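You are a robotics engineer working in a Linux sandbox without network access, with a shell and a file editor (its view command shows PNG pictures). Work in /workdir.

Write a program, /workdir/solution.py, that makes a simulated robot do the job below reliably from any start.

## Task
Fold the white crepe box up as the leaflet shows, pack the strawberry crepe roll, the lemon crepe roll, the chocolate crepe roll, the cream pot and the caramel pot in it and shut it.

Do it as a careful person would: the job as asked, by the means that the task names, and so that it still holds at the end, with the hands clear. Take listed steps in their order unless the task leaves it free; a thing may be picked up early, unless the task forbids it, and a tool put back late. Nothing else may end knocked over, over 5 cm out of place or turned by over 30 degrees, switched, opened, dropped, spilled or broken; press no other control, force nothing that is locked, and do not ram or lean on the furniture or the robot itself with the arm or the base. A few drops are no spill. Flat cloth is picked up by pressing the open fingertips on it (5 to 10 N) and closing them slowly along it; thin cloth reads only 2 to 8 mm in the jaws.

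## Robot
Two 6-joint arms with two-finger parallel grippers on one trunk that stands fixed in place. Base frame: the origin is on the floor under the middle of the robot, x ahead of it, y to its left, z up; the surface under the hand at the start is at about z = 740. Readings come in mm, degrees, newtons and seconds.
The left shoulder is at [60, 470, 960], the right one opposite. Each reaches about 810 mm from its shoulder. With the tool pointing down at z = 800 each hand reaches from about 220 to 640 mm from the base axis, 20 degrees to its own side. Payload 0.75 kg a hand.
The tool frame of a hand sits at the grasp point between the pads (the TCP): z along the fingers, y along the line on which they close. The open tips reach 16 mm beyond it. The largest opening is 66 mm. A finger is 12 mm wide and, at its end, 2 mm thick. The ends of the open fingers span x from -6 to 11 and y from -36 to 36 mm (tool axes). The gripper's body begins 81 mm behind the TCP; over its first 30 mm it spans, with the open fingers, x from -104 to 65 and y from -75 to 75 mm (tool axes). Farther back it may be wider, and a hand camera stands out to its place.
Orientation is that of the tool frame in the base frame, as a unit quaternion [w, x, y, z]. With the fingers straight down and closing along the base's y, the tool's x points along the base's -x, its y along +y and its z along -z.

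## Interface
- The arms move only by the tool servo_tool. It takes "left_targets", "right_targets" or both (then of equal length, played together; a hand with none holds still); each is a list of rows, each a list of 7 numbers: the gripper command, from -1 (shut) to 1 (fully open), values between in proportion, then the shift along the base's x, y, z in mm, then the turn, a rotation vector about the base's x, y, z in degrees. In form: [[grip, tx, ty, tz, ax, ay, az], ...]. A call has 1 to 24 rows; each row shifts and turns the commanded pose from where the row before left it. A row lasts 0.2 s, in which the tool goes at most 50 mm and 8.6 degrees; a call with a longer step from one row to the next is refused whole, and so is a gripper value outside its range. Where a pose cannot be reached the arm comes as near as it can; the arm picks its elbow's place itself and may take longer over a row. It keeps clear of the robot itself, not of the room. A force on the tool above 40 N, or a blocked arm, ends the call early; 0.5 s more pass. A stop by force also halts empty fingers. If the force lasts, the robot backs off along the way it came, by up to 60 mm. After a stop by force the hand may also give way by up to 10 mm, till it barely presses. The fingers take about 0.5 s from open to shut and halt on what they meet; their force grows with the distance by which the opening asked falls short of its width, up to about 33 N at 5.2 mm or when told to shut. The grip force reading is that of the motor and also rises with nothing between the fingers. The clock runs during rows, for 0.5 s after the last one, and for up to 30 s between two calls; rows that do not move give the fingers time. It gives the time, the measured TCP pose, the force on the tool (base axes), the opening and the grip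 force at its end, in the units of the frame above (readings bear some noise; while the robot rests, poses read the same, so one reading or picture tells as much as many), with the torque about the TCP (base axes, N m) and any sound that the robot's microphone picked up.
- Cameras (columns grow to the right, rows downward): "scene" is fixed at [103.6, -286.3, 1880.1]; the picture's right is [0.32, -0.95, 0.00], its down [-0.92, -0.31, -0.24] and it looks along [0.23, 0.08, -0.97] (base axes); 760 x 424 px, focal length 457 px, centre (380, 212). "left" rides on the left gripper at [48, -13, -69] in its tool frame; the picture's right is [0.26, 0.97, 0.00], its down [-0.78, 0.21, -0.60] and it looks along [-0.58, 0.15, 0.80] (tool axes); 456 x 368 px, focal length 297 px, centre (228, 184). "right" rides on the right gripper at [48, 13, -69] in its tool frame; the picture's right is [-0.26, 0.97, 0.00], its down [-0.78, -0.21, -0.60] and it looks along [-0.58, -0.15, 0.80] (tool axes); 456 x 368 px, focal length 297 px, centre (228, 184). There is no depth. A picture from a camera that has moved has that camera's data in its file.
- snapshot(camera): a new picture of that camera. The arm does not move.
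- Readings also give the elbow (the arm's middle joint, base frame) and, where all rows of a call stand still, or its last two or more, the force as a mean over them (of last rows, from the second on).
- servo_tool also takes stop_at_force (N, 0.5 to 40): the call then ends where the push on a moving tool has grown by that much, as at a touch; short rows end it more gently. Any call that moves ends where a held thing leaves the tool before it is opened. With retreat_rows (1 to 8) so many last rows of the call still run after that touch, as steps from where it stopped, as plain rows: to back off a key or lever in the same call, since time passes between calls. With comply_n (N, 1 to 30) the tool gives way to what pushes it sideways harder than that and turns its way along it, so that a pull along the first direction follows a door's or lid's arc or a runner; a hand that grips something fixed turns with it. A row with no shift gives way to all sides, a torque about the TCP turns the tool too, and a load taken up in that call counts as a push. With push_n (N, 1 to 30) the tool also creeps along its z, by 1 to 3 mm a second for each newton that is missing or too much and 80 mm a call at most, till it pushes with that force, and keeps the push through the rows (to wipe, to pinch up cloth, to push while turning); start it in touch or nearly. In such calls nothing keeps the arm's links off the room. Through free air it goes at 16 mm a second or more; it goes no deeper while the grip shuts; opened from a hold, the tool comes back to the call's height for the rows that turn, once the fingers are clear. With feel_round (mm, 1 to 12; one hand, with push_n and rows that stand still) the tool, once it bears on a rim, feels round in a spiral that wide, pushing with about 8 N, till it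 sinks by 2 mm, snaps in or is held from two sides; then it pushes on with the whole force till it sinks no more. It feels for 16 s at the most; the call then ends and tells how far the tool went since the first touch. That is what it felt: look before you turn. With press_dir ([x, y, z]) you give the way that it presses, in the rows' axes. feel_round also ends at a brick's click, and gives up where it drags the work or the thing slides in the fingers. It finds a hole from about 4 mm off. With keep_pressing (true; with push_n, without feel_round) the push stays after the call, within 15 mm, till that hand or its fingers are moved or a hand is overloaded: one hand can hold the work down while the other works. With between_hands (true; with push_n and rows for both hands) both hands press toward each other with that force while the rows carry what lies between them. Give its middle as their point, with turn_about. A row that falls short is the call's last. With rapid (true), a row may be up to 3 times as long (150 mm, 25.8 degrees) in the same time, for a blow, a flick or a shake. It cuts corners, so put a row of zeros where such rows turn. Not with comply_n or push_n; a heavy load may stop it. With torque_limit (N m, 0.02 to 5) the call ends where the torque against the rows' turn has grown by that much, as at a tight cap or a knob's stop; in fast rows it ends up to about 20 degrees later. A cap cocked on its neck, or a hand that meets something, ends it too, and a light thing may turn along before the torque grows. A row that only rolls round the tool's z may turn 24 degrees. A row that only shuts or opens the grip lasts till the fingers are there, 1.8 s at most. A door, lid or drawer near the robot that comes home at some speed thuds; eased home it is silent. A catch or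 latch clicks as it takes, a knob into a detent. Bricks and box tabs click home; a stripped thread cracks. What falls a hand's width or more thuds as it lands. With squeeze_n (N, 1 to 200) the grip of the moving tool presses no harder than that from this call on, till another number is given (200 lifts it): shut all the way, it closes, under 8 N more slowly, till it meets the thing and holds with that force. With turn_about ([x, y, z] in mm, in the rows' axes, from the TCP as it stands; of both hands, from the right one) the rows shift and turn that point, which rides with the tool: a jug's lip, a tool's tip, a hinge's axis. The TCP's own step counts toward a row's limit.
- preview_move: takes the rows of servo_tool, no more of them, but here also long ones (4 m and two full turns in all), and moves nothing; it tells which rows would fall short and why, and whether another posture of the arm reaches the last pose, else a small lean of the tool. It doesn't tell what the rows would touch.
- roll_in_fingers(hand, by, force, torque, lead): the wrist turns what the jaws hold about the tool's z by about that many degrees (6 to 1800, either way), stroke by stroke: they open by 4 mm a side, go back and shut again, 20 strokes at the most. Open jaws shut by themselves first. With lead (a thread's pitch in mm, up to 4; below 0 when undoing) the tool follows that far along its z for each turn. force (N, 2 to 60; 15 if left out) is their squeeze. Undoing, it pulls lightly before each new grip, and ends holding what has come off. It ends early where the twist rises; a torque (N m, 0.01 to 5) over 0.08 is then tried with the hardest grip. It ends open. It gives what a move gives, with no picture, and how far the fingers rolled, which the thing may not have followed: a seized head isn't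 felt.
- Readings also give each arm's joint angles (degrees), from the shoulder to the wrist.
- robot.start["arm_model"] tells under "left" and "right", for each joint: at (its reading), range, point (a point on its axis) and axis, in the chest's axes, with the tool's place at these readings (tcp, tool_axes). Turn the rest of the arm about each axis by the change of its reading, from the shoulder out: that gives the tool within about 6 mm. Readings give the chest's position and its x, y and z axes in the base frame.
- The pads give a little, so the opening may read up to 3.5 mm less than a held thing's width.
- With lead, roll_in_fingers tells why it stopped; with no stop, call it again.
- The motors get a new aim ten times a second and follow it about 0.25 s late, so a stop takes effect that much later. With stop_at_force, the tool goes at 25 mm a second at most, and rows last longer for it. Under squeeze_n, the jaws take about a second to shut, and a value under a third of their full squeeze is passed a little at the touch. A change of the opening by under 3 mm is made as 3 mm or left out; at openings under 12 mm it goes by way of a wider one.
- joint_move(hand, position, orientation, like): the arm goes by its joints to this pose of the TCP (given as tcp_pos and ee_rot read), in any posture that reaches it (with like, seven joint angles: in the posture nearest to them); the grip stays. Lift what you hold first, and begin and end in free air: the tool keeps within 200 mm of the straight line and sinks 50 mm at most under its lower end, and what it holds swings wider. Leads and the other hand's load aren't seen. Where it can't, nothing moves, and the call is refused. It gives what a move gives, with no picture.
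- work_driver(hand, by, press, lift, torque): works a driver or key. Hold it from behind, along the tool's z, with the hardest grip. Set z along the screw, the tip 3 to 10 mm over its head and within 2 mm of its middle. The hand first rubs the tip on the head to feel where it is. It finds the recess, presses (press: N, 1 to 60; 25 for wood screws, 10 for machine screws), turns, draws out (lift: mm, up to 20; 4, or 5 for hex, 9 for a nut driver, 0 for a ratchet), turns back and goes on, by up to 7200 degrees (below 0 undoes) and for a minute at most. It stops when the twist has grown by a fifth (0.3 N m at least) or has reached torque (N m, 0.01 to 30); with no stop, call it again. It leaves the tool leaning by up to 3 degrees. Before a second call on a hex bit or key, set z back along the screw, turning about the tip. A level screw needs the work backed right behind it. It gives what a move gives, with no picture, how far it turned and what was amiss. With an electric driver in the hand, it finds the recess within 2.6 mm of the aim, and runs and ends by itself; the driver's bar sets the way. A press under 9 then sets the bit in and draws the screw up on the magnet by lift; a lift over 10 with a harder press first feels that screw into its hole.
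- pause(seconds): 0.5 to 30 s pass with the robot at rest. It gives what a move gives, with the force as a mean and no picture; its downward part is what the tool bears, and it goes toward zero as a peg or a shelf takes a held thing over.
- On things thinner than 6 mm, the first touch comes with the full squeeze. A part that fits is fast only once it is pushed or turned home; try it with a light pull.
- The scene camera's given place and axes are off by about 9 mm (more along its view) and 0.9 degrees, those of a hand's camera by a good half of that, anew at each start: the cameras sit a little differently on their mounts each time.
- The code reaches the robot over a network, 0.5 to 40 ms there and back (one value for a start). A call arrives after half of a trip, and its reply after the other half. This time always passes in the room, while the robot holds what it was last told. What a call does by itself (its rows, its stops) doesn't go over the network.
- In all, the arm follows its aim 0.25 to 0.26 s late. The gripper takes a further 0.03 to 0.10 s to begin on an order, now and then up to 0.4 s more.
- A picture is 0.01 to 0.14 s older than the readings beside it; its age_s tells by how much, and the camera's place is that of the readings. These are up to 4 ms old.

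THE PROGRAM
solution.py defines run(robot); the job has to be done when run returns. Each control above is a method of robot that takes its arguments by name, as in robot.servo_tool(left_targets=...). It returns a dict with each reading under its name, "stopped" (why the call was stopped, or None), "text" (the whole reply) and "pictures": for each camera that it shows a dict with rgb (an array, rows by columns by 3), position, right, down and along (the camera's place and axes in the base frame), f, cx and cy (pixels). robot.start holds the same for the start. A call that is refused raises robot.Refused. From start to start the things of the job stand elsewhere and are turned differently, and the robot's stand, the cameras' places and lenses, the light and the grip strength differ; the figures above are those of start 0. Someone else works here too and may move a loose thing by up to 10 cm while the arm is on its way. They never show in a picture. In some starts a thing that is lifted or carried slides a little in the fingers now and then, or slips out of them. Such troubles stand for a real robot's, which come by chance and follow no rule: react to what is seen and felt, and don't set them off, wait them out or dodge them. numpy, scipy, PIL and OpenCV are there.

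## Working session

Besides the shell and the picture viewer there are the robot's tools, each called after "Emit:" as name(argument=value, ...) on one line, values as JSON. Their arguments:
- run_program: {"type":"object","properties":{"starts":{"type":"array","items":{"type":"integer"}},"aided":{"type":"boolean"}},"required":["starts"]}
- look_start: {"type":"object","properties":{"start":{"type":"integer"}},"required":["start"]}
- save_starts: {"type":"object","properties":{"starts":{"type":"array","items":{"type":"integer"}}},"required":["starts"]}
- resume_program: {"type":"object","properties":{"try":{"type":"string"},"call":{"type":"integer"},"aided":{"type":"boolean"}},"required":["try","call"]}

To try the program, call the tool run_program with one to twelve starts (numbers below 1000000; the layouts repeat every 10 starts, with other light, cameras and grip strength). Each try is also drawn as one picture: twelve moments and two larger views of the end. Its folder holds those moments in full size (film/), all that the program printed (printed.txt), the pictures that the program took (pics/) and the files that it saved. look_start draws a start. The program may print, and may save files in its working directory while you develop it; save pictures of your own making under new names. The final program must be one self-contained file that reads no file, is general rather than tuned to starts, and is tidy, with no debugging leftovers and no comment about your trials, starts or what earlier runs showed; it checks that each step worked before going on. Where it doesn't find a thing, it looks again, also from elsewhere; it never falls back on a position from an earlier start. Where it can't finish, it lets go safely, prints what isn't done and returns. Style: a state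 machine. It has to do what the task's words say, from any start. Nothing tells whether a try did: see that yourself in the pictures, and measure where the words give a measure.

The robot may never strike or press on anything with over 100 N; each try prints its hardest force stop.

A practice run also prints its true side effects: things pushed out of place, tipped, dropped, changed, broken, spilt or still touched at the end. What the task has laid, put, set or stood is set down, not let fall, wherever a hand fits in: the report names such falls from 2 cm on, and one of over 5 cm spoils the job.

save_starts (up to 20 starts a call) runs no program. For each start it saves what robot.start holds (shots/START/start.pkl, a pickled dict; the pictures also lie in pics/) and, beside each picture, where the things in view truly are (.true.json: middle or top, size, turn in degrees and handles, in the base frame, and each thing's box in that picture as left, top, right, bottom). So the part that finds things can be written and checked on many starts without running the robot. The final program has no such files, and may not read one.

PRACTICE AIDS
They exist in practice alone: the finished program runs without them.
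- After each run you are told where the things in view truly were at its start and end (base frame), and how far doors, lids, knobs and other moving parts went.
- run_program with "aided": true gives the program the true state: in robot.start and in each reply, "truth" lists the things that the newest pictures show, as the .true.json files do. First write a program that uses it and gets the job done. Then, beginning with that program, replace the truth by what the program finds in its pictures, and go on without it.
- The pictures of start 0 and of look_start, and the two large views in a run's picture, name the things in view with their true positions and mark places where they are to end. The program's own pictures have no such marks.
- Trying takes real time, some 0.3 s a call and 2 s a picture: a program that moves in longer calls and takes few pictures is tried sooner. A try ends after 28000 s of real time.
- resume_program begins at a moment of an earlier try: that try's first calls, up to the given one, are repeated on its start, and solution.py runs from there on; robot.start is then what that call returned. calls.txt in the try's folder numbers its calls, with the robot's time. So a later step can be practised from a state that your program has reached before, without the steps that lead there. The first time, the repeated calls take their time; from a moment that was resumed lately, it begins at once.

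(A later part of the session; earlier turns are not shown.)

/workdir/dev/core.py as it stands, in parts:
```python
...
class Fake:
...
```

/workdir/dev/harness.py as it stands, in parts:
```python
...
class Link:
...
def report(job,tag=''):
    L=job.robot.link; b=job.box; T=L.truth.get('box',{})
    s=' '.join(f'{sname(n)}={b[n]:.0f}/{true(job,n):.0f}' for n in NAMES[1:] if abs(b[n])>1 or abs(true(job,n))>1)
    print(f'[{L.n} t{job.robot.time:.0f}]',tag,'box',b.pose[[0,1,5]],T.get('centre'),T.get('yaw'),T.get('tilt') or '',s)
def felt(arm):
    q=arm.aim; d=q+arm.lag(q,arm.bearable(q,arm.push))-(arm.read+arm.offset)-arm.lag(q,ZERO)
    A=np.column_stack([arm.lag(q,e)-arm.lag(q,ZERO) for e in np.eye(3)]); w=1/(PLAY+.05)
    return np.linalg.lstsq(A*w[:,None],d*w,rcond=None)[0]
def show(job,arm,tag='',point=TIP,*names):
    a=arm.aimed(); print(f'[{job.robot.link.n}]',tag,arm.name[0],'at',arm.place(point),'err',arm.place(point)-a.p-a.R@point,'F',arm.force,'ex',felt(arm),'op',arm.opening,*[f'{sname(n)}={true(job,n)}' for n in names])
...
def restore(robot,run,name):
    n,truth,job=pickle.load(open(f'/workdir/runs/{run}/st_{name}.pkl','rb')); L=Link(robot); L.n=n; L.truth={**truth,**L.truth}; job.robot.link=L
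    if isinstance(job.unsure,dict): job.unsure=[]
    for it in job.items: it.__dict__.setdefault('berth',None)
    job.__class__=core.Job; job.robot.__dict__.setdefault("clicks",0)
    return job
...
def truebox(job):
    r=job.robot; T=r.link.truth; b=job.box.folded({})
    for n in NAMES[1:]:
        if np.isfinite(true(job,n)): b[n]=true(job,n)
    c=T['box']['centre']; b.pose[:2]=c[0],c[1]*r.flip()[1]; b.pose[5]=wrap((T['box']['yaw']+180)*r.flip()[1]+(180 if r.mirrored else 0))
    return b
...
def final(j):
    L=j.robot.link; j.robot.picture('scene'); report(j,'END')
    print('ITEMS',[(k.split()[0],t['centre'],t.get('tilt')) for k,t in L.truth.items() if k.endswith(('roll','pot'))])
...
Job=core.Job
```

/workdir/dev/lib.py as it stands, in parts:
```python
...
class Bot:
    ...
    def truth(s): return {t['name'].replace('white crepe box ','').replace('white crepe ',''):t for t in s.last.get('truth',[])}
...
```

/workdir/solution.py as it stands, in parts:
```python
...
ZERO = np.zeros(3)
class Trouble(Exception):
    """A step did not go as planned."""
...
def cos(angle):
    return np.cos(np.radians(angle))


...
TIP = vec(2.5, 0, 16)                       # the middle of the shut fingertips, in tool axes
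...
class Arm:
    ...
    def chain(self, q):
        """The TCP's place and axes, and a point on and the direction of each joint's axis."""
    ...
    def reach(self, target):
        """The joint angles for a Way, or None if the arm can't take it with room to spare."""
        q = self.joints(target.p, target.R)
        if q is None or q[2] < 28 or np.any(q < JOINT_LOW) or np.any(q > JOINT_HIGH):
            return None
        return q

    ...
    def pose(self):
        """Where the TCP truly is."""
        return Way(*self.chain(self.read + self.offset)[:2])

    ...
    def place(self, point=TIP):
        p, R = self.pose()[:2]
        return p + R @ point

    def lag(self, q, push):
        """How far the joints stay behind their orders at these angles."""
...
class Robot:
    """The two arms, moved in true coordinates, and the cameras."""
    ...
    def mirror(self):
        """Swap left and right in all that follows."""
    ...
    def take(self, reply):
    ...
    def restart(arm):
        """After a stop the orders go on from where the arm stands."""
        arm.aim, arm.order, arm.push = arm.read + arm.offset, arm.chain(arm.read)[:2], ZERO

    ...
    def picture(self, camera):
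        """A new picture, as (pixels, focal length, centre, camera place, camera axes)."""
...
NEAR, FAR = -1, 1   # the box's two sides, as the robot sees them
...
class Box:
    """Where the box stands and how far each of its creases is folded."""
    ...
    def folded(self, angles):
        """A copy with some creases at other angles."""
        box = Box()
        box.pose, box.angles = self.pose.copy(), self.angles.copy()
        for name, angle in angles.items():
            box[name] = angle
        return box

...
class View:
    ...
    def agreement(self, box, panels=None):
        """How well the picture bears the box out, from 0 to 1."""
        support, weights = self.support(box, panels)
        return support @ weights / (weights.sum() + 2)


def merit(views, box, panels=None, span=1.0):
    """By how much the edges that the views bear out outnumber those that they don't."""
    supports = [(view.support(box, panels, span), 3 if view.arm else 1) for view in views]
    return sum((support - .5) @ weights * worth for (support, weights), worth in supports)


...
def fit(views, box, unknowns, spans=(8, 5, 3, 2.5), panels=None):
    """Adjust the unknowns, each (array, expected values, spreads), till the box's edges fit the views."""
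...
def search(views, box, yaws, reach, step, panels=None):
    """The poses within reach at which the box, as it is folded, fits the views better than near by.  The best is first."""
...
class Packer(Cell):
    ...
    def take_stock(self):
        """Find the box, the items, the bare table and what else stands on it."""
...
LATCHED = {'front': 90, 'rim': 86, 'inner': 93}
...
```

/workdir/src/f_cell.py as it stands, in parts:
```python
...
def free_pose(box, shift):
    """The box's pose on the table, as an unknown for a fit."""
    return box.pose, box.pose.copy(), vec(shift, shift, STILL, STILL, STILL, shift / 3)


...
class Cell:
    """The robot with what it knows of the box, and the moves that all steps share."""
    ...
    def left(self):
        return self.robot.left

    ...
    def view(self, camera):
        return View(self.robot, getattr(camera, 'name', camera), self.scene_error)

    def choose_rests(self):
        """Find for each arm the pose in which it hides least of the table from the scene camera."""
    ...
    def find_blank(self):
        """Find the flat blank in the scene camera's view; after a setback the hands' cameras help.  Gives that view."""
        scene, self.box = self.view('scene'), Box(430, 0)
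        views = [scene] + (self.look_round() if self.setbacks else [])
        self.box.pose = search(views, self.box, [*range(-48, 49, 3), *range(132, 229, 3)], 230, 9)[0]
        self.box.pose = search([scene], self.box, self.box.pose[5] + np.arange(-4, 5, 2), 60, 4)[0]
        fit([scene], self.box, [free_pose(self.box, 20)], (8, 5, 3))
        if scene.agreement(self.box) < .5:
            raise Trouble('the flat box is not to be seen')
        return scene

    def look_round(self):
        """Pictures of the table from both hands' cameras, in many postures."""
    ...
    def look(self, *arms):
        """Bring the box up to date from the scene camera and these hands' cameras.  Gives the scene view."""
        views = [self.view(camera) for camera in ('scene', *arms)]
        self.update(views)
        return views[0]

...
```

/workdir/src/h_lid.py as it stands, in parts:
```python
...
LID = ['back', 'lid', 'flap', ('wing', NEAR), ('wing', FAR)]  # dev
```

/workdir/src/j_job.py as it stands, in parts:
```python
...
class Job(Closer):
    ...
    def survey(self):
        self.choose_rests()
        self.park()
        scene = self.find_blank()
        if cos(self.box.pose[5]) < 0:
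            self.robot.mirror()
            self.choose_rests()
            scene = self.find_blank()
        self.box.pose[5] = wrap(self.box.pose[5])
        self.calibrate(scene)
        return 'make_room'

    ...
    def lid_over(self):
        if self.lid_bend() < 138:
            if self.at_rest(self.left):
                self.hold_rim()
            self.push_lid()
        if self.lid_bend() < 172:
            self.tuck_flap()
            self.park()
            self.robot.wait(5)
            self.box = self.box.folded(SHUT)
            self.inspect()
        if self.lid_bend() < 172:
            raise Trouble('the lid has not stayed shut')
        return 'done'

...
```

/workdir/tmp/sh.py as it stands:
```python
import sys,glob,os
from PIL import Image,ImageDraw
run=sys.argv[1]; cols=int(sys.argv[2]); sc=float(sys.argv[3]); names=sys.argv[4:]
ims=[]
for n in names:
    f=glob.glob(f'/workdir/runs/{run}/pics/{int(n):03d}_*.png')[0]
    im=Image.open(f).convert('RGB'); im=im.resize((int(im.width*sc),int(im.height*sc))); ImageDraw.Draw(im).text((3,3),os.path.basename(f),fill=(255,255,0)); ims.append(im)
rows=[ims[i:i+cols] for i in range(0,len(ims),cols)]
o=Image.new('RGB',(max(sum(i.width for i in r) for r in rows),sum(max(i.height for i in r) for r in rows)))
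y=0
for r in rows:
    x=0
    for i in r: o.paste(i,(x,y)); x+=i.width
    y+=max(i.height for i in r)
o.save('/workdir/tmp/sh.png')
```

View /workdir/tmp/sh.png

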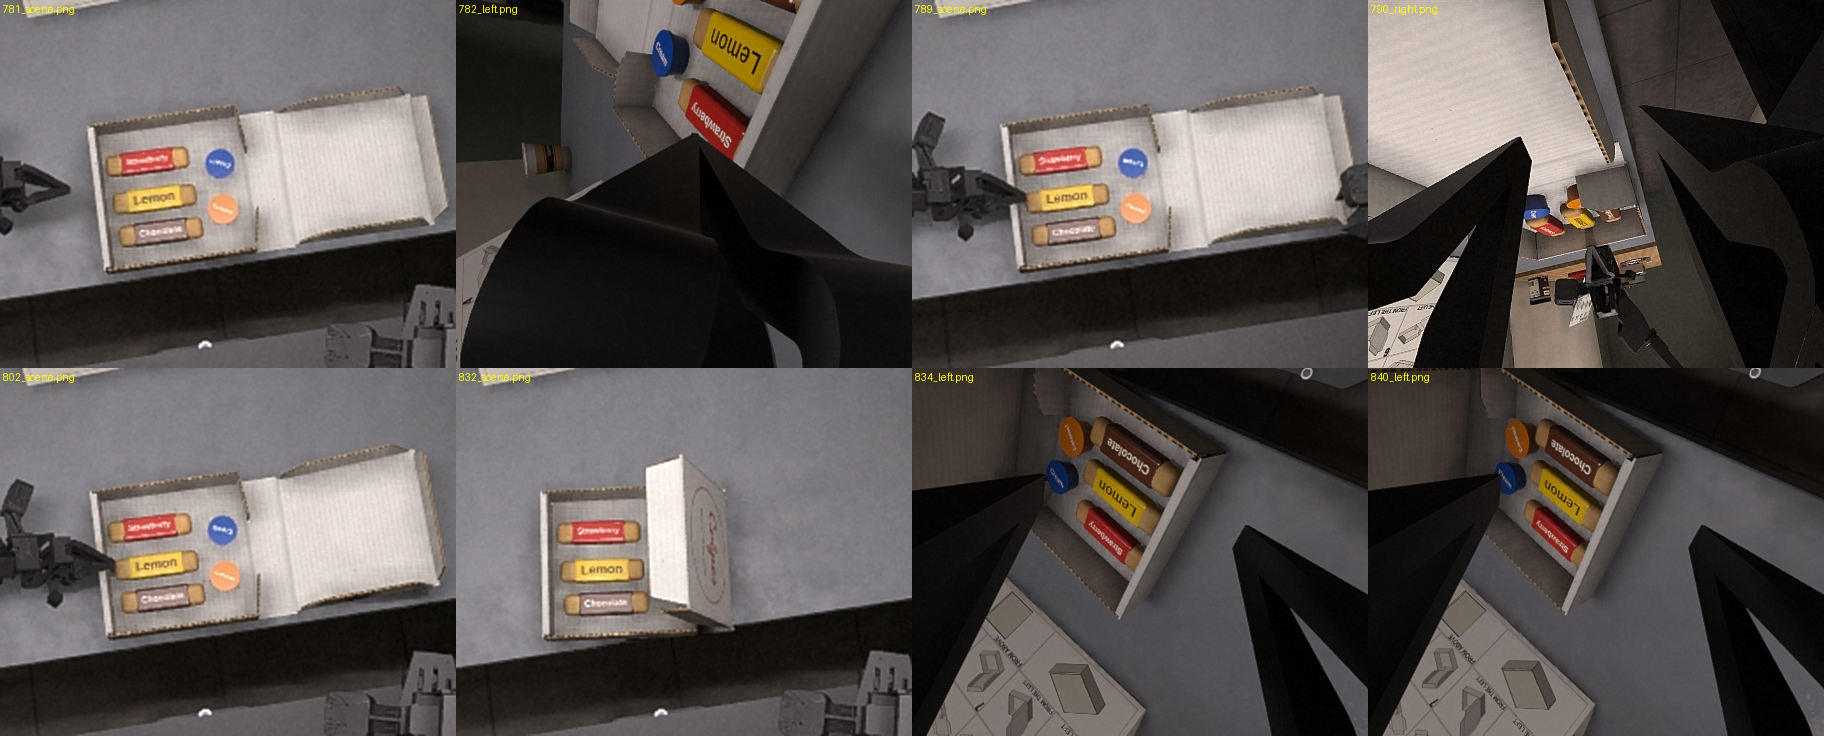

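```bash
cd /workdir && cat > tmp/surv.py <<'P'
import sys; sys.path.insert(0,'/workdir/dev')
from harness import *
_s=core.Job.step
core.Job.make_room=lambda self:'done'
@experiment
def run(robot):
    j=Job(Link(robot)); j.run(); final(j)
P
cp tmp/surv.py solution.py; python3 tmp/sh.py 127_start415 2 1 3 5; sed -n 110,257p src/d_sight.py
```

```text
    def steps(self, outline, pixels):
        """How much the tint changes, in the way that it should, if the edges lie at these pixels."""
        side = outline.across * self.width
        change = sample(self.tints, pixels - side) - sample(self.tints, pixels + side)
        return np.sum(change * outline.contrast, -1) / np.linalg.norm(outline.contrast, axis=1)

    def match(self, box, span, panels=None):
        """Look for the box's edges within span pixels: indices, found pixels, normals and weights."""
        outline = self.outline(box, panels)
        offsets = np.linspace(-span, span, 25)
        steps = self.steps(outline, outline.pixels + outline.across * offsets[:, None, None])
        best = (np.minimum(steps, .25 + .2 * steps) * (1 - .4 * (offsets[:, None] / span) ** 2)).argmax(0)
        weights = np.clip(steps.max(0) / .25, 0, 1) ** 2 * (best > 0) * (best < len(offsets) - 1)
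        return outline.which, outline.pixels + outline.across * offsets[best, None], outline.across, weights

    def support(self, box, panels=None, span=1.0):
        """For each edge point in view, how far the picture bears it out (0 to 1), and how much that counts."""
        outline = self.outline(box, panels)
        expected = np.minimum(np.linalg.norm(outline.contrast, axis=1), .45)
        offsets = np.linspace(-span, span, 5)[:, None, None] * self.width
        steps = self.steps(outline, outline.pixels + outline.across * offsets).max(0)
        return np.clip(2 * steps / expected, 0, 1), expected / .45

    def agreement(self, box, panels=None):
        """How well the picture bears the box out, from 0 to 1."""
        support, weights = self.support(box, panels)
        return support @ weights / (weights.sum() + 2)


def merit(views, box, panels=None, span=1.0):
    """By how much the edges that the views bear out outnumber those that they don't."""
    supports = [(view.support(box, panels, span), 3 if view.arm else 1) for view in views]
    return sum((support - .5) @ weights * worth for (support, weights), worth in supports)


def box_motions(box):
    """How the box's pose and its creases move its points, as in View.motions."""
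    frames = box.frames()
    hinges = [(shift + R @ PANELS[name].hinge, R @ np.cross(PANELS[name].outward, EZ))
              for name, (shift, R) in ((name, frames[name]) for name in NAMES)]
    return [(box.pose, np.tile(box.pose[:3], (6, 1)), np.vstack([np.eye(3)] * 2), np.arange(6) < 3),
            (box.angles, *map(np.array, zip(*hinges)), np.zeros(len(NAMES), bool))]


def fit(views, box, unknowns, spans=(8, 5, 3, 2.5), panels=None):
    """Adjust the unknowns, each (array, expected values, spreads), till the box's edges fit the views."""
    ends = np.cumsum([len(values) for values, _, _ in unknowns])
    columns = {id(values): slice(end - len(values), end) for (values, _, _), end in zip(unknowns, ends)}
    expected = np.concatenate([np.broadcast_to(mean, len(values)) for values, mean, _ in unknowns])
    firmness = np.concatenate([np.broadcast_to(spread, len(values)) for values, _, spread in unknowns]) ** -2.0
    for span in spans:
        matches = [view.match(box, span if view.arm else max(2, span / 2), panels) for view in views]
        for _ in range(2):
            normal = np.diag(firmness)
            slope = firmness * (np.concatenate([values for values, _, _ in unknowns]) - expected)
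            own_motions = box_motions(box)
            for view, (which, found, across, trust) in zip(views, matches):
                points = box.edges(which)[0]
                local = (points - view.eye) @ view.axes
                misses = np.sum((view.project(points) - found) * across, 1)
                pull = np.column_stack([across, -np.sum(across * local[:, :2], 1) / local[:, 2]])
                pull = pull * view.focal / local[:, 2:] @ view.axes.T
                rates = np.zeros((len(which), ends[-1]))
                for sign, motions in ((-1, view.motions), (1, own_motions)):
                    for values, origins, axes, slides in motions:
                        if id(values) in columns:
                            spin = np.cross(points, pull) @ axes.T - pull @ np.cross(axes, origins).T
                            rate = np.where(slides, pull @ axes.T, np.radians(spin))
                            if values is box.angles:
                                rate *= CARRIES[:, EDGE_PANEL[which]].T
                            rates[:, columns[id(values)]] = sign * rate
                weights = .5 * trust / view.width ** 2 / (1 + (misses / max(.7, span / 4)) ** 2)
                normal += rates.T @ (rates * weights[:, None])
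                slope += rates.T @ (misses * weights)
            step = np.linalg.solve(normal, slope)
            for values, _, _ in unknowns:
                values -= step[columns[id(values)]]
            for view in views:
                view.update()


def blurred(view, blur):
    """The same view, made to show its edges from farther off."""
    soft = copy(view)
    soft.tints = cv2.GaussianBlur(view.tints, (0, 0), blur)
    return soft


def thinned(outline, most=130):
    return Outline(*(column[np.linspace(0, len(column) - 1, min(most, len(column))).astype(int)] for column in outline))


def grid(reach, step):
    """Level shifts up to this reach, row by row."""
    ticks = np.arange(-(reach // step), reach // step + 1) * step
    return np.array([(x, y, 0) for x in ticks for y in ticks])


def rate_places(soft, box, yaw, shifts, panels=None):
    """How well the box, at this yaw, fits a blurred view at each shift."""
    trial = box.folded({})
    trial.pose[5] = yaw
    outline = thinned(soft.outline(trial, panels, 200 if shifts.max() > 50 else 0))
    pixels = soft.project(outline.points + shifts[:, None])
    return np.sum(np.clip(soft.steps(outline, pixels) / .13, -.3, 1) * soft.shows(pixels), 1) / (len(outline.which) + 5)


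def search(views, box, yaws, reach, step, panels=None):
    """The poses within reach at which the box, as it is folded, fits the views better than near by.  The best is first."""
    shifts, total = grid(reach, step), 0
    for view in views:
        soft = blurred(view, step / (1.6 if view.arm else 6))
        total += np.array([rate_places(soft, box, yaw, shifts, panels) for yaw in yaws])
    cube = total.reshape(len(yaws), 2 * (reach // step) + 1, -1)
    rows, columns = np.nonzero((cube == ndimage.maximum_filter(cube, 3)).reshape(total.shape))
    order = np.argsort(-total[rows, columns])[:4]
    return [np.r_[box.pose[:3] + shifts[column], 0, 0, yaws[row]] for row, column in zip(rows[order], columns[order])]


def common_place(views, box, reach=120, step=4):
    """The shift of the box on which these views, each some 15 mm and 3 degrees off, agree best."""
    shifts, yaws, total = grid(reach, step), box.pose[5] + np.arange(-9, 10, 3), 0
    for view in views:
        soft = blurred(view, 3)
        scores = np.array([rate_places(soft, box, yaw, shifts) for yaw in yaws]).clip(0)
        total += ndimage.maximum_filter(scores.reshape(len(yaws), 2 * (reach // step) + 1, -1) ** 2, (3, 9, 9))
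    total = ndimage.gaussian_filter(total, (.7, 2, 2)).reshape(len(yaws), -1)
    return shifts[total.max(0).argmax()]


def align(view, box, reach):
    """Turn a hand's view, by its slack and within reach pixels, till the box's edges roughly fit."""
    soft = blurred(view, 2)
    shifts = np.array(list(product(range(-reach, reach + 1, 3), repeat=2)), float)
    start, best = view.axes.copy(), (-np.inf, view.slack[3:].copy())
    for roll in np.arange(-6, 6.1, 1.5):
        view.slack[3:] = start[:, 2] * roll
        view.update()
        outline = thinned(view.outline(box, beyond=reach))
        pixels = outline.pixels + shifts[:, None]
        scores = np.sum(np.clip(soft.steps(outline, pixels), -.06, .2) * view.shows(pixels), 1)
        scores *= 1 - .1 * np.sum(shifts ** 2, 1) / reach ** 2
        if scores.max() > best[0]:
            du, dv = np.degrees(shifts[scores.argmax()] / view.focal) * .85
            best = (scores.max(), start @ vec(dv, -du, roll))
    view.slack[3:] = best[1]
    view.update()
```

Emit:
run_program(starts=[413,415], aided=true)

```text
start 413: the program ran to its end; ended at 44 s after 32 calls; force stops 0; side effects: none; picture: runs/128_start413/film.png
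truly, at the start (base frame, mm): white crepe box middle [446.0, 94.0, 741.0], turned -174.0 degrees; strawberry crepe roll middle [510.0, 460.0, 750.0], turned 2.0 degrees; white crepe box inside top [446.0, 93.0, 743.0], turned -174.0 degrees; lemon crepe roll middle [376.0, 347.0, 750.0], turned 18.0 degrees; chocolate crepe roll middle [641.0, -338.0, 750.0], turned 161.0 degrees; cream pot middle [482.0, -394.0, 750.0], turned 10.0 degrees; caramel pot middle [545.0, -498.0, 750.0], turned -169.0 degrees; white crepe box right side middle [319.0, 81.0, 741.0], turned to 0.0 degrees (shut 90.0, open 0.0); white crepe box right front ear middle [305.0, 213.0, 741.0], turned to -0.0 degrees (shut 90.0, open 0.0); white crepe box right back ear middle [332.0, -51.0, 741.0], turned to 0.0 degrees (shut 90.0, open 0.0); white crepe box front wall middle [433.0, 227.0, 741.0], turned to -0.0 degrees (shut 90.0, open 0.0); white crepe box right lid wing middle [356.0, -181.0, 741.0], turned to 0.0 degrees (shut 90.0, open 0.0); white crepe box back wall middle [460.0, -38.0, 741.0], turned to -0.0 degrees (shut 90.0, open 0.0); white crepe box wall top middle [430.0, 257.0, 741.0], turned to -0.0 degrees (shut 90.0, open 0.0); white crepe box inner wall middle [427.0, 286.0, 741.0], turned to 0.0 degrees (shut 90.0, open 0.0); white crepe box lid middle [473.0, -166.0, 741.0], turned to 0.0 degrees (shut 90.0, open 0.0)
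truly, at the end (base frame, mm): white crepe box middle [446.0, 94.0, 741.0], turned -174.0 degrees; strawberry crepe roll middle [510.0, 460.0, 750.0], turned 2.0 degrees; white crepe box inside top [446.0, 93.0, 743.0], turned -174.0 degrees; lemon crepe roll middle [376.0, 347.0, 750.0], turned 18.0 degrees; chocolate crepe roll middle [641.0, -338.0, 750.0], turned 161.0 degrees; cream pot middle [482.0, -394.0, 750.0], turned 10.0 degrees; caramel pot middle [545.0, -498.0, 750.0], turned -169.0 degrees; white crepe box right front ear middle [305.0, 213.0, 741.0], turned to -0.0 degrees (shut 90.0, open 0.0); white crepe box right lid wing middle [356.0, -181.0, 741.0], turned to 0.0 degrees (shut 90.0, open 0.0); white crepe box wall top middle [430.0, 257.0, 741.0], turned to -0.0 degrees (shut 90.0, open 0.0); white crepe box front wall middle [433.0, 227.0, 741.0], turned to -0.0 degrees (shut 90.0, open 0.0); white crepe box inner wall middle [427.0, 286.0, 741.0], turned to 0.0 degrees (shut 90.0, open 0.0); white crepe box lid flap middle [485.0, -289.0, 741.0], turned to 0.0 degrees (shut 90.0, open 0.0); white crepe box lid middle [473.0, -166.0, 741.0], turned to 0.0 degrees (shut 90.0, open 0.0); white crepe box right side middle [319.0, 81.0, 741.0], turned to 0.0 degrees (shut 90.0, open 0.0); white crepe box right back ear middle [332.0, -51.0, 741.0], turned to 0.0 degrees (shut 90.0, open 0.0)
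truly, parts that move: white crepe box right side turns from 90 (shut) to 0 (open) degrees: 0 at the start, 0 to 0 on the way, 0 at the end; white crepe box right front ear turns from 90 (shut) to 0 (open) degrees: -0 at the start, -0 to -0 on the way, -0 at the end; white crepe box right back ear turns from 90 (shut) to 0 (open) degrees: 0 at the start, 0 to 0 on the way, 0 at the end; white crepe box front wall turns from 90 (shut) to 0 (open) degrees: -0 at the start, -0 to -0 on the way, -0 at the end; white crepe box right lid wing turns from 90 (shut) to 0 (open) degrees: 0 at the start, 0 to 0 on the way, 0 at the end; white crepe box back wall turns from 90 (shut) to 0 (open) degrees: -0 at the start, -0 to -0 on the way, -0 at the end; white crepe box wall top turns from 90 (shut) to 0 (open) degrees: -0 at the start, -0 to -0 on the way, -0 at the end; white crepe box inner wall turns from 90 (shut) to 0 (open) degrees: 0 at the start, 0 to 0 on the way, 0 at the end

start 415: the program ran to its end; ended at 46 s after 34 calls; force stops 0; side effects: none; picture: runs/128_start415/film.png
truly, at the start (base frame, mm): white crepe box middle [403.0, 8.0, 741.0], turned 158.0 degrees; strawberry crepe roll middle [324.0, 419.0, 750.0], turned 125.0 degrees; white crepe box inside top [402.0, 6.0, 743.0], turned 158.0 degrees; lemon crepe roll middle [626.0, 372.0, 750.0], turned 5.0 degrees; chocolate crepe roll middle [392.0, -511.0, 750.0], turned 166.0 degrees; cream pot middle [566.0, -303.0, 750.0], turned -111.0 degrees; caramel pot middle [694.0, -282.0, 750.0], turned -39.0 degrees; white crepe box left lid wing middle [413.0, -282.0, 741.0], turned to 0.0 degrees (shut 90.0, open 0.0); white crepe box lid middle [305.0, -235.0,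 741.0], turned to 0.0 degrees (shut 90.0, open 0.0); white crepe box left back ear middle [472.0, -163.0, 741.0], turned to 0.0 degrees (shut 90.0, open 0.0); white crepe box back wall middle [353.0, -116.0, 741.0], turned to -0.0 degrees (shut 90.0, open 0.0); white crepe box right side middle [284.0, 56.0, 741.0], turned to 0.0 degrees (shut 90.0, open 0.0); white crepe box lid flap middle [259.0, -349.0, 741.0], turned to 0.0 degrees (shut 90.0, open 0.0); white crepe box right front ear middle [333.0, 179.0, 741.0], turned to -0.0 degrees (shut 90.0, open 0.0); white crepe box front wall middle [452.0, 131.0, 741.0], turned to -0.0 degrees (shut 90.0, open 0.0); white crepe box right back ear middle [234.0, -67.0, 741.0], turned to 0.0 degrees (shut 90.0, open 0.0)
truly, at the end (base frame, mm): white crepe box middle [403.0, 8.0, 741.0], turned 158.0 degrees; strawberry crepe roll middle [324.0, 419.0, 750.0], turned 125.0 degrees; white crepe box inside top [402.0, 6.0, 743.0], turned 158.0 degrees; lemon crepe roll middle [626.0, 372.0, 750.0], turned 5.0 degrees; chocolate crepe roll middle [392.0, -511.0, 750.0], turned 166.0 degrees; cream pot middle [566.0, -303.0, 750.0], turned -111.0 degrees; white crepe box lid middle [305.0, -235.0, 741.0], turned to 0.0 degrees (shut 90.0, open 0.0); white crepe box right front ear middle [333.0, 179.0, 741.0], turned to -0.0 degrees (shut 90.0, open 0.0); white crepe box left lid wing middle [413.0, -282.0, 741.0], turned to 0.0 degrees (shut 90.0, open 0.0); white crepe box lid flap middle [259.0, -349.0, 741.0], turned to 0.0 degrees (shut 90.0, open 0.0); white crepe box back wall middle [353.0, -116.0, 741.0], turned to -0.0 degrees (shut 90.0, open 0.0); white crepe box right lid wing middle [194.0, -194.0, 741.0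], turned to 0.0 degrees (shut 90.0, open 0.0); white crepe box inner wall middle [474.0, 186.0, 741.0], turned to 0.0 degrees (shut 90.0, open 0.0); white crepe box left back ear middle [472.0, -163.0, 741.0], turned to 0.0 degrees (shut 90.0, open 0.0); white crepe box wall top middle [463.0, 159.0, 741.0], turned to -0.0 degrees (shut 90.0, open 0.0); white crepe box front wall middle [452.0, 131.0, 741.0], turned to -0.0 degrees (shut 90.0, open 0.0)
truly, parts that move: white crepe box left lid wing turns from 90 (shut) to 0 (open) degrees: 0 at the start, 0 to 0 on the way, 0 at the end; white crepe box lid turns from 90 (shut) to 0 (open) degrees: 0 at the start, 0 to 0 on the way, 0 at the end; white crepe box left back ear turns from 90 (shut) to 0 (open) degrees: 0 at the start, 0 to 0 on the way, 0 at the end; white crepe box back wall turns from 90 (shut) to 0 (open) degrees: -0 at the start, -0 to -0 on the way, -0 at the end; white crepe box right side turns from 90 (shut) to 0 (open) degrees: 0 at the start, 0 to 0 on the way, 0 at the end; white crepe box lid flap turns from 90 (shut) to 0 (open) degrees: 0 at the start, 0 to 0 on the way, 0 at the end; white crepe box right front ear turns from 90 (shut) to 0 (open) degrees: -0 at the start, -0 to -0 on the way, -0 at the end; white crepe box front wall turns from 90 (shut) to 0 (open) degrees: -0 at the start, -0 to -0 on the way, -0 at the end
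```

```bash
cd /workdir; cat runs/128_start413/log.txt runs/128_start415/log.txt | cut -c1-200; ls runs/128_start413 runs/128_start415
```

```text
== survey call 0 t 0 cpu 0
== make_room call 31 t 32 cpu 16
The box is folded, packed and shut.
[32 t32] END box [447.3  93.1   5.7] [446.0, 94.0, 741.0] -174.0  
ITEMS [('strawberry', [510.0, 460.0, 750.0], 0), ('lemon', [376.0, 347.0, 750.0], 0), ('chocolate', [641.0, -338.0, 750.0], 0), ('cream', [482.0, -394.0, 750.0], 0), ('caramel', [545.0, -498.0, 750.0]
== survey call 0 t 0 cpu 0
== make_room call 33 t 35 cpu 18
The box is folded, packed and shut.
[34 t35] END box [ 399.8  -12.1 -158.8] [403.0, 8.0, 741.0] 158.0  
ITEMS [('strawberry', [324.0, 419.0, 750.0], 0), ('lemon', [626.0, 372.0, 750.0], 0), ('chocolate', [392.0, -511.0, 750.0], 0), ('cream', [566.0, -303.0, 750.0], 0), ('caramel', [694.0, -282.0, 750.0]
runs/128_start413:
calls.txt
film
film.png
log.txt
pics
printed.txt
solution.py
st_0.pkl
st_31.pkl

runs/128_start415:
calls.txt
film
film.png
log.txt
pics
printed.txt
solution.py
st_0.pkl
st_33.pkl
```

View /workdir/tmp/sh.png

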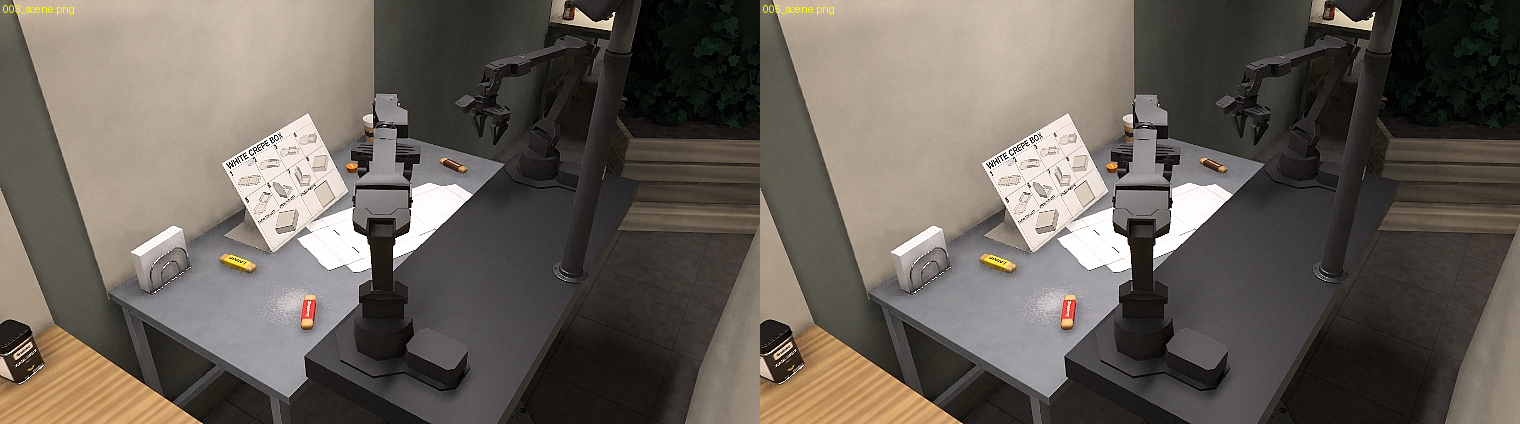

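```bash
cd /workdir && sed -n '744,753p' runs/127_start413/calls.txt | tr '\n' ';'; cat > tmp/lidx.py <<'P'
import sys; sys.path.insert(0,'/workdir/dev')
from harness import *
import harness
MORE=[('back ear',NEAR),('back ear',FAR)]
def note(self,arm,name,tag):
    if name==LID or tag=='rim':
        v=self.view('scene'); T=self.robot.link.truth['box']
        show(self,arm,tag,TIP,*LID,*MORE); print('       box',T.get('centre'),T.get('tilt'),T.get('yaw'),'L',self.left.place(),self.left.force,felt(self.left))
Cell.note=note
_move=core.Robot.move
def move(self,paths,*a,**k):
    if sys._getframe(1).f_code.co_name=='push_lid' and len(paths[self.right])==9:
        P=paths[self.right]
        _move(self,{self.right:P[:5]},*a,**k); note(CUR[0],self.right,LID,'half'); return _move(self,{self.right:P[5:]},*a,**k)
    return _move(self,paths,*a,**k)
if SPLIT: core.Robot.move=move
_s=core.Job.step
def step(self,state):
    if self.robot.time>self.t0+LIMIT: return 'done'
    return _s(self,state)
core.Job.step=step
@experiment
def run(robot):
    j=restore(robot,'128_start413',31); j.robot.link.truth={}; j.robot.take(robot.start); j.robot.picture('scene')
    r=j.robot; r.link.n=749
    for a in r.arms: r.restart(a); a.sense[:]=0; a.grip=a.opening
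    from dry import W
    j.box=j.box.folded({**W,**LATCHED}); j.box=truebox(j); core.Robot=type(r); Cell.look=LOOK; j.t0=r.time; report(j,'begin')
    for a in r.arms: a.order=a.chain(a.aim-a.offset+a.lag(a.aim,ZERO))[:2]
    j.look(); j.take_stock(); j.run('lid_up'); final(j)
P
sed -i 's/^MORE=/SPLIT=True; LIMIT=110; LOOK=Cell.look\nMORE=/; s/    from dry import W/    W={**{(n,s):88 for n in ("side","front ear","back ear","wing") for s in (NEAR,FAR)},"flap":66}/' tmp/lidx.py; cp tmp/lidx.py solution.py
cat > tmp/fb.py <<'P'
import sys; sys.path.insert(0,'/workdir/dev')
from core import *
import core,json,glob,re
from PIL import Image
def load(f):
    j=json.load(open(f[:-4]+'.json')); j=dict(j.get('camera',j)); j['rgb']=np.asarray(Image.open(f).convert('RGB')); return j
start=pickle.load(open(sorted(glob.glob('/workdir/shots/*/start.pkl'))[0],'rb'))
for d in sys.argv[1:]:
  for mir in (0,1):
    L=Fake(start); L.pictures={'scene':load(d+'/pics/003_scene.png')}; j=Job(L)
    j.choose_rests()
    for a in j.robot.arms: a.read=a.aim=a.reach(a.rest)
    if mir: j.robot.mirror()
    t=time.time()
    try: s=j.find_blank(); print(d[-12:],mir,j.box.pose[[0,1,5]],'%.2f'%s.agreement(j.box),'%.0fs'%(time.time()-t),flush=True)
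    except Trouble as e: print(d[-12:],mir,e,flush=True)
P
python3 - <<'P'
p='/workdir/src/f_cell.py'; s=open(p).read()
a=s[s.index("        scene, self.box = self.view('scene'), Box(430, 0)"):s.index("        if scene.agreement(self.box) < .5:")]
b='''        scene, yaws, blanks = self.view('scene'), [*range(-48, 49, 3), *range(132, 229, 3)], []
        views = [scene] + (self.look_round() if self.setbacks else [])
        for x, y, *_, yaw in search(views, Box(430, 0), yaws, 230, 9)[:1 if views[1:] else 4]:
            box = Box(x, y)
            box.pose = search([scene], box, yaw + np.arange(-4, 5, 2), 60, 4)[0]
            fit([scene], box, [free_pose(box, 20)], (8, 5, 3))
            blanks.append(box)
        self.box = max(blanks, key=lambda box: merit([scene], box))
'''
open(p,'w').write(s.replace(a,b))
p='/workdir/src/j_job.py'; s=open(p).read()
s=s.replace("""            scene = self.find_blank()
        self.box.pose[5] = wrap""","""            scene = self.find_blank()
        if cos(self.box.pose[5]) < 0:
            raise Trouble('the pictures do not agree on which way the flat box lies')
        self.box.pose[5] = wrap""")
open(p,'w').write(s)
P
OMP_NUM_THREADS=1 nohup python3 tmp/fb.py runs/127_start415 runs/127_start41[0-46-9] runs/127_start5* runs/125_* runs/120_* > tmp/fb.txt 2>&1 &
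sleep 20; cat tmp/fb.txt
```

```text
744 1077.1 s servo_tool;745 1079.2 s servo_tool;746 1079.2 s snapshot;747 1079.9 s servo_tool;748 1082.8 s servo_tool;749 1082.8 s snapshot;750 1088.9 s servo_tool;751 1088.9 s snapshot;752 1088.9 s snapshot;753 1090.8 s servo_tool;127_start415 0 [420.   -3.9 -21.1] 0.83 3s
127_start415 1 [419.9   3.9 201.1] 0.81 3s
127_start410 0 [407.7 136.2  -0.8] 0.99 3s
127_start410 1 [ 407.7 -136.2  180.8] 0.99 3s
127_start411 0 [486.1 -38.4   1.6] 0.91 4s
```

Emit:
resume_program(try="127_start413", call=749, aided=true)

```text
start 413: the program ran to its end; ended at 1204 s after 95 calls; force stops 2, the hardest at 40 N; side effects: none; picture: runs/129_start413/film.png
truly, at the start (base frame, mm): white crepe box middle [446.0, 94.0, 741.0], turned -174.0 degrees; strawberry crepe roll middle [510.0, 460.0, 750.0], turned 2.0 degrees; white crepe box inside top [446.0, 93.0, 743.0], turned -174.0 degrees; lemon crepe roll middle [376.0, 347.0, 750.0], turned 18.0 degrees; chocolate crepe roll middle [641.0, -338.0, 750.0], turned 161.0 degrees; cream pot middle [482.0, -394.0, 750.0], turned 10.0 degrees; caramel pot middle [545.0, -498.0, 750.0], turned -169.0 degrees; white crepe box right side middle [319.0, 81.0, 741.0], turned to 0.0 degrees (shut 90.0, open 0.0); white crepe box right front ear middle [305.0, 213.0, 741.0], turned to -0.0 degrees (shut 90.0, open 0.0); white crepe box right back ear middle [332.0, -51.0, 741.0], turned to 0.0 degrees (shut 90.0, open 0.0); white crepe box front wall middle [433.0, 227.0, 741.0], turned to -0.0 degrees (shut 90.0, open 0.0); white crepe box right lid wing middle [356.0, -181.0, 741.0], turned to 0.0 degrees (shut 90.0, open 0.0); white crepe box back wall middle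 [460.0, -38.0, 741.0], turned to -0.0 degrees (shut 90.0, open 0.0); white crepe box wall top middle [430.0, 257.0, 741.0], turned to -0.0 degrees (shut 90.0, open 0.0); white crepe box inner wall middle [427.0, 286.0, 741.0], turned to 0.0 degrees (shut 90.0, open 0.0); white crepe box lid middle [473.0, -166.0, 741.0], turned to 0.0 degrees (shut 90.0, open 0.0)
truly, at the end (base frame, mm): white crepe box middle [407.0, 19.0, 741.0], turned 177.0 degrees; strawberry crepe roll middle [458.0, 48.0, 753.0], turned -94.0 degrees; white crepe box inside top [407.0, 18.0, 743.0], turned 177.0 degrees; lemon crepe roll middle [402.0, 48.0, 753.0], turned -94.0 degrees; chocolate crepe roll middle [353.0, 47.0, 753.0], turned -94.0 degrees; cream pot middle [431.0, -52.0, 753.0], turned 69.0 degrees; caramel pot middle [369.0, -36.0, 753.0], turned -139.0 degrees; white crepe box right lid wing middle [307.0, -85.0, 864.0], turned to 96.3 degrees (shut 90.0, open 0.0); white crepe box lid flap middle [403.0, -66.0, 966.0], turned to 71.5 degrees (shut 90.0, open 0.0); white crepe box lid middle [401.0, -111.0, 865.0], turned to 75.6 degrees (shut 90.0, open 0.0); white crepe box right back ear middle [329.0, -74.0, 769.0], turned to 102.4 degrees (shut 90.0, open 0.0); white crepe box right side middle [305.0, 24.0, 768.0], turned to 89.0 degrees (shut 90.0, open 0.0); white crepe box wall top middle [412.0, 123.0, 795.0], turned to 85.3 degrees (shut 90.0, open 0.0); white crepe box front wall middle [412.0, 126.0, 768.0], turned to 89.5 degrees (shut 90.0, open 0.0); white crepe box inner wall middle [412.0, 119.0, 769.0], turned to 93.9 degrees (shut 90.0, open 0.0); white crepe box back wall middle [401.0, -111.0, 754.0], turned to 27.6 degrees (shut 90.0, open 0.0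)
truly, parts that move: white crepe box right side turns from 90 (shut) to 0 (open) degrees: 0 at the start, 0 to 135.6 on the way, 89 at the end; white crepe box right front ear turns from 90 (shut) to 0 (open) degrees: -0 at the start, -1.8 to 155.8 on the way, 89.6 at the end; white crepe box right back ear turns from 90 (shut) to 0 (open) degrees: 0 at the start, -1.3 to 171 on the way, 102.4 at the end; white crepe box front wall turns from 90 (shut) to 0 (open) degrees: -0 at the start, -0.2 to 90.5 on the way, 89.5 at the end; white crepe box right lid wing turns from 90 (shut) to 0 (open) degrees: 0 at the start, 0 to 168.7 on the way, 96.3 at the end; white crepe box back wall turns from 90 (shut) to 0 (open) degrees: -0 at the start, -1 to 53.1 on the way, 27.6 at the end; white crepe box wall top turns from 90 (shut) to 0 (open) degrees: -0 at the start, -0.6 to 87.4 on the way, 85.3 at the end; white crepe box inner wall turns from 90 (shut) to 0 (open) degrees: 0 at the start, 0 to 130.9 on the way, 93.9 at the end
```

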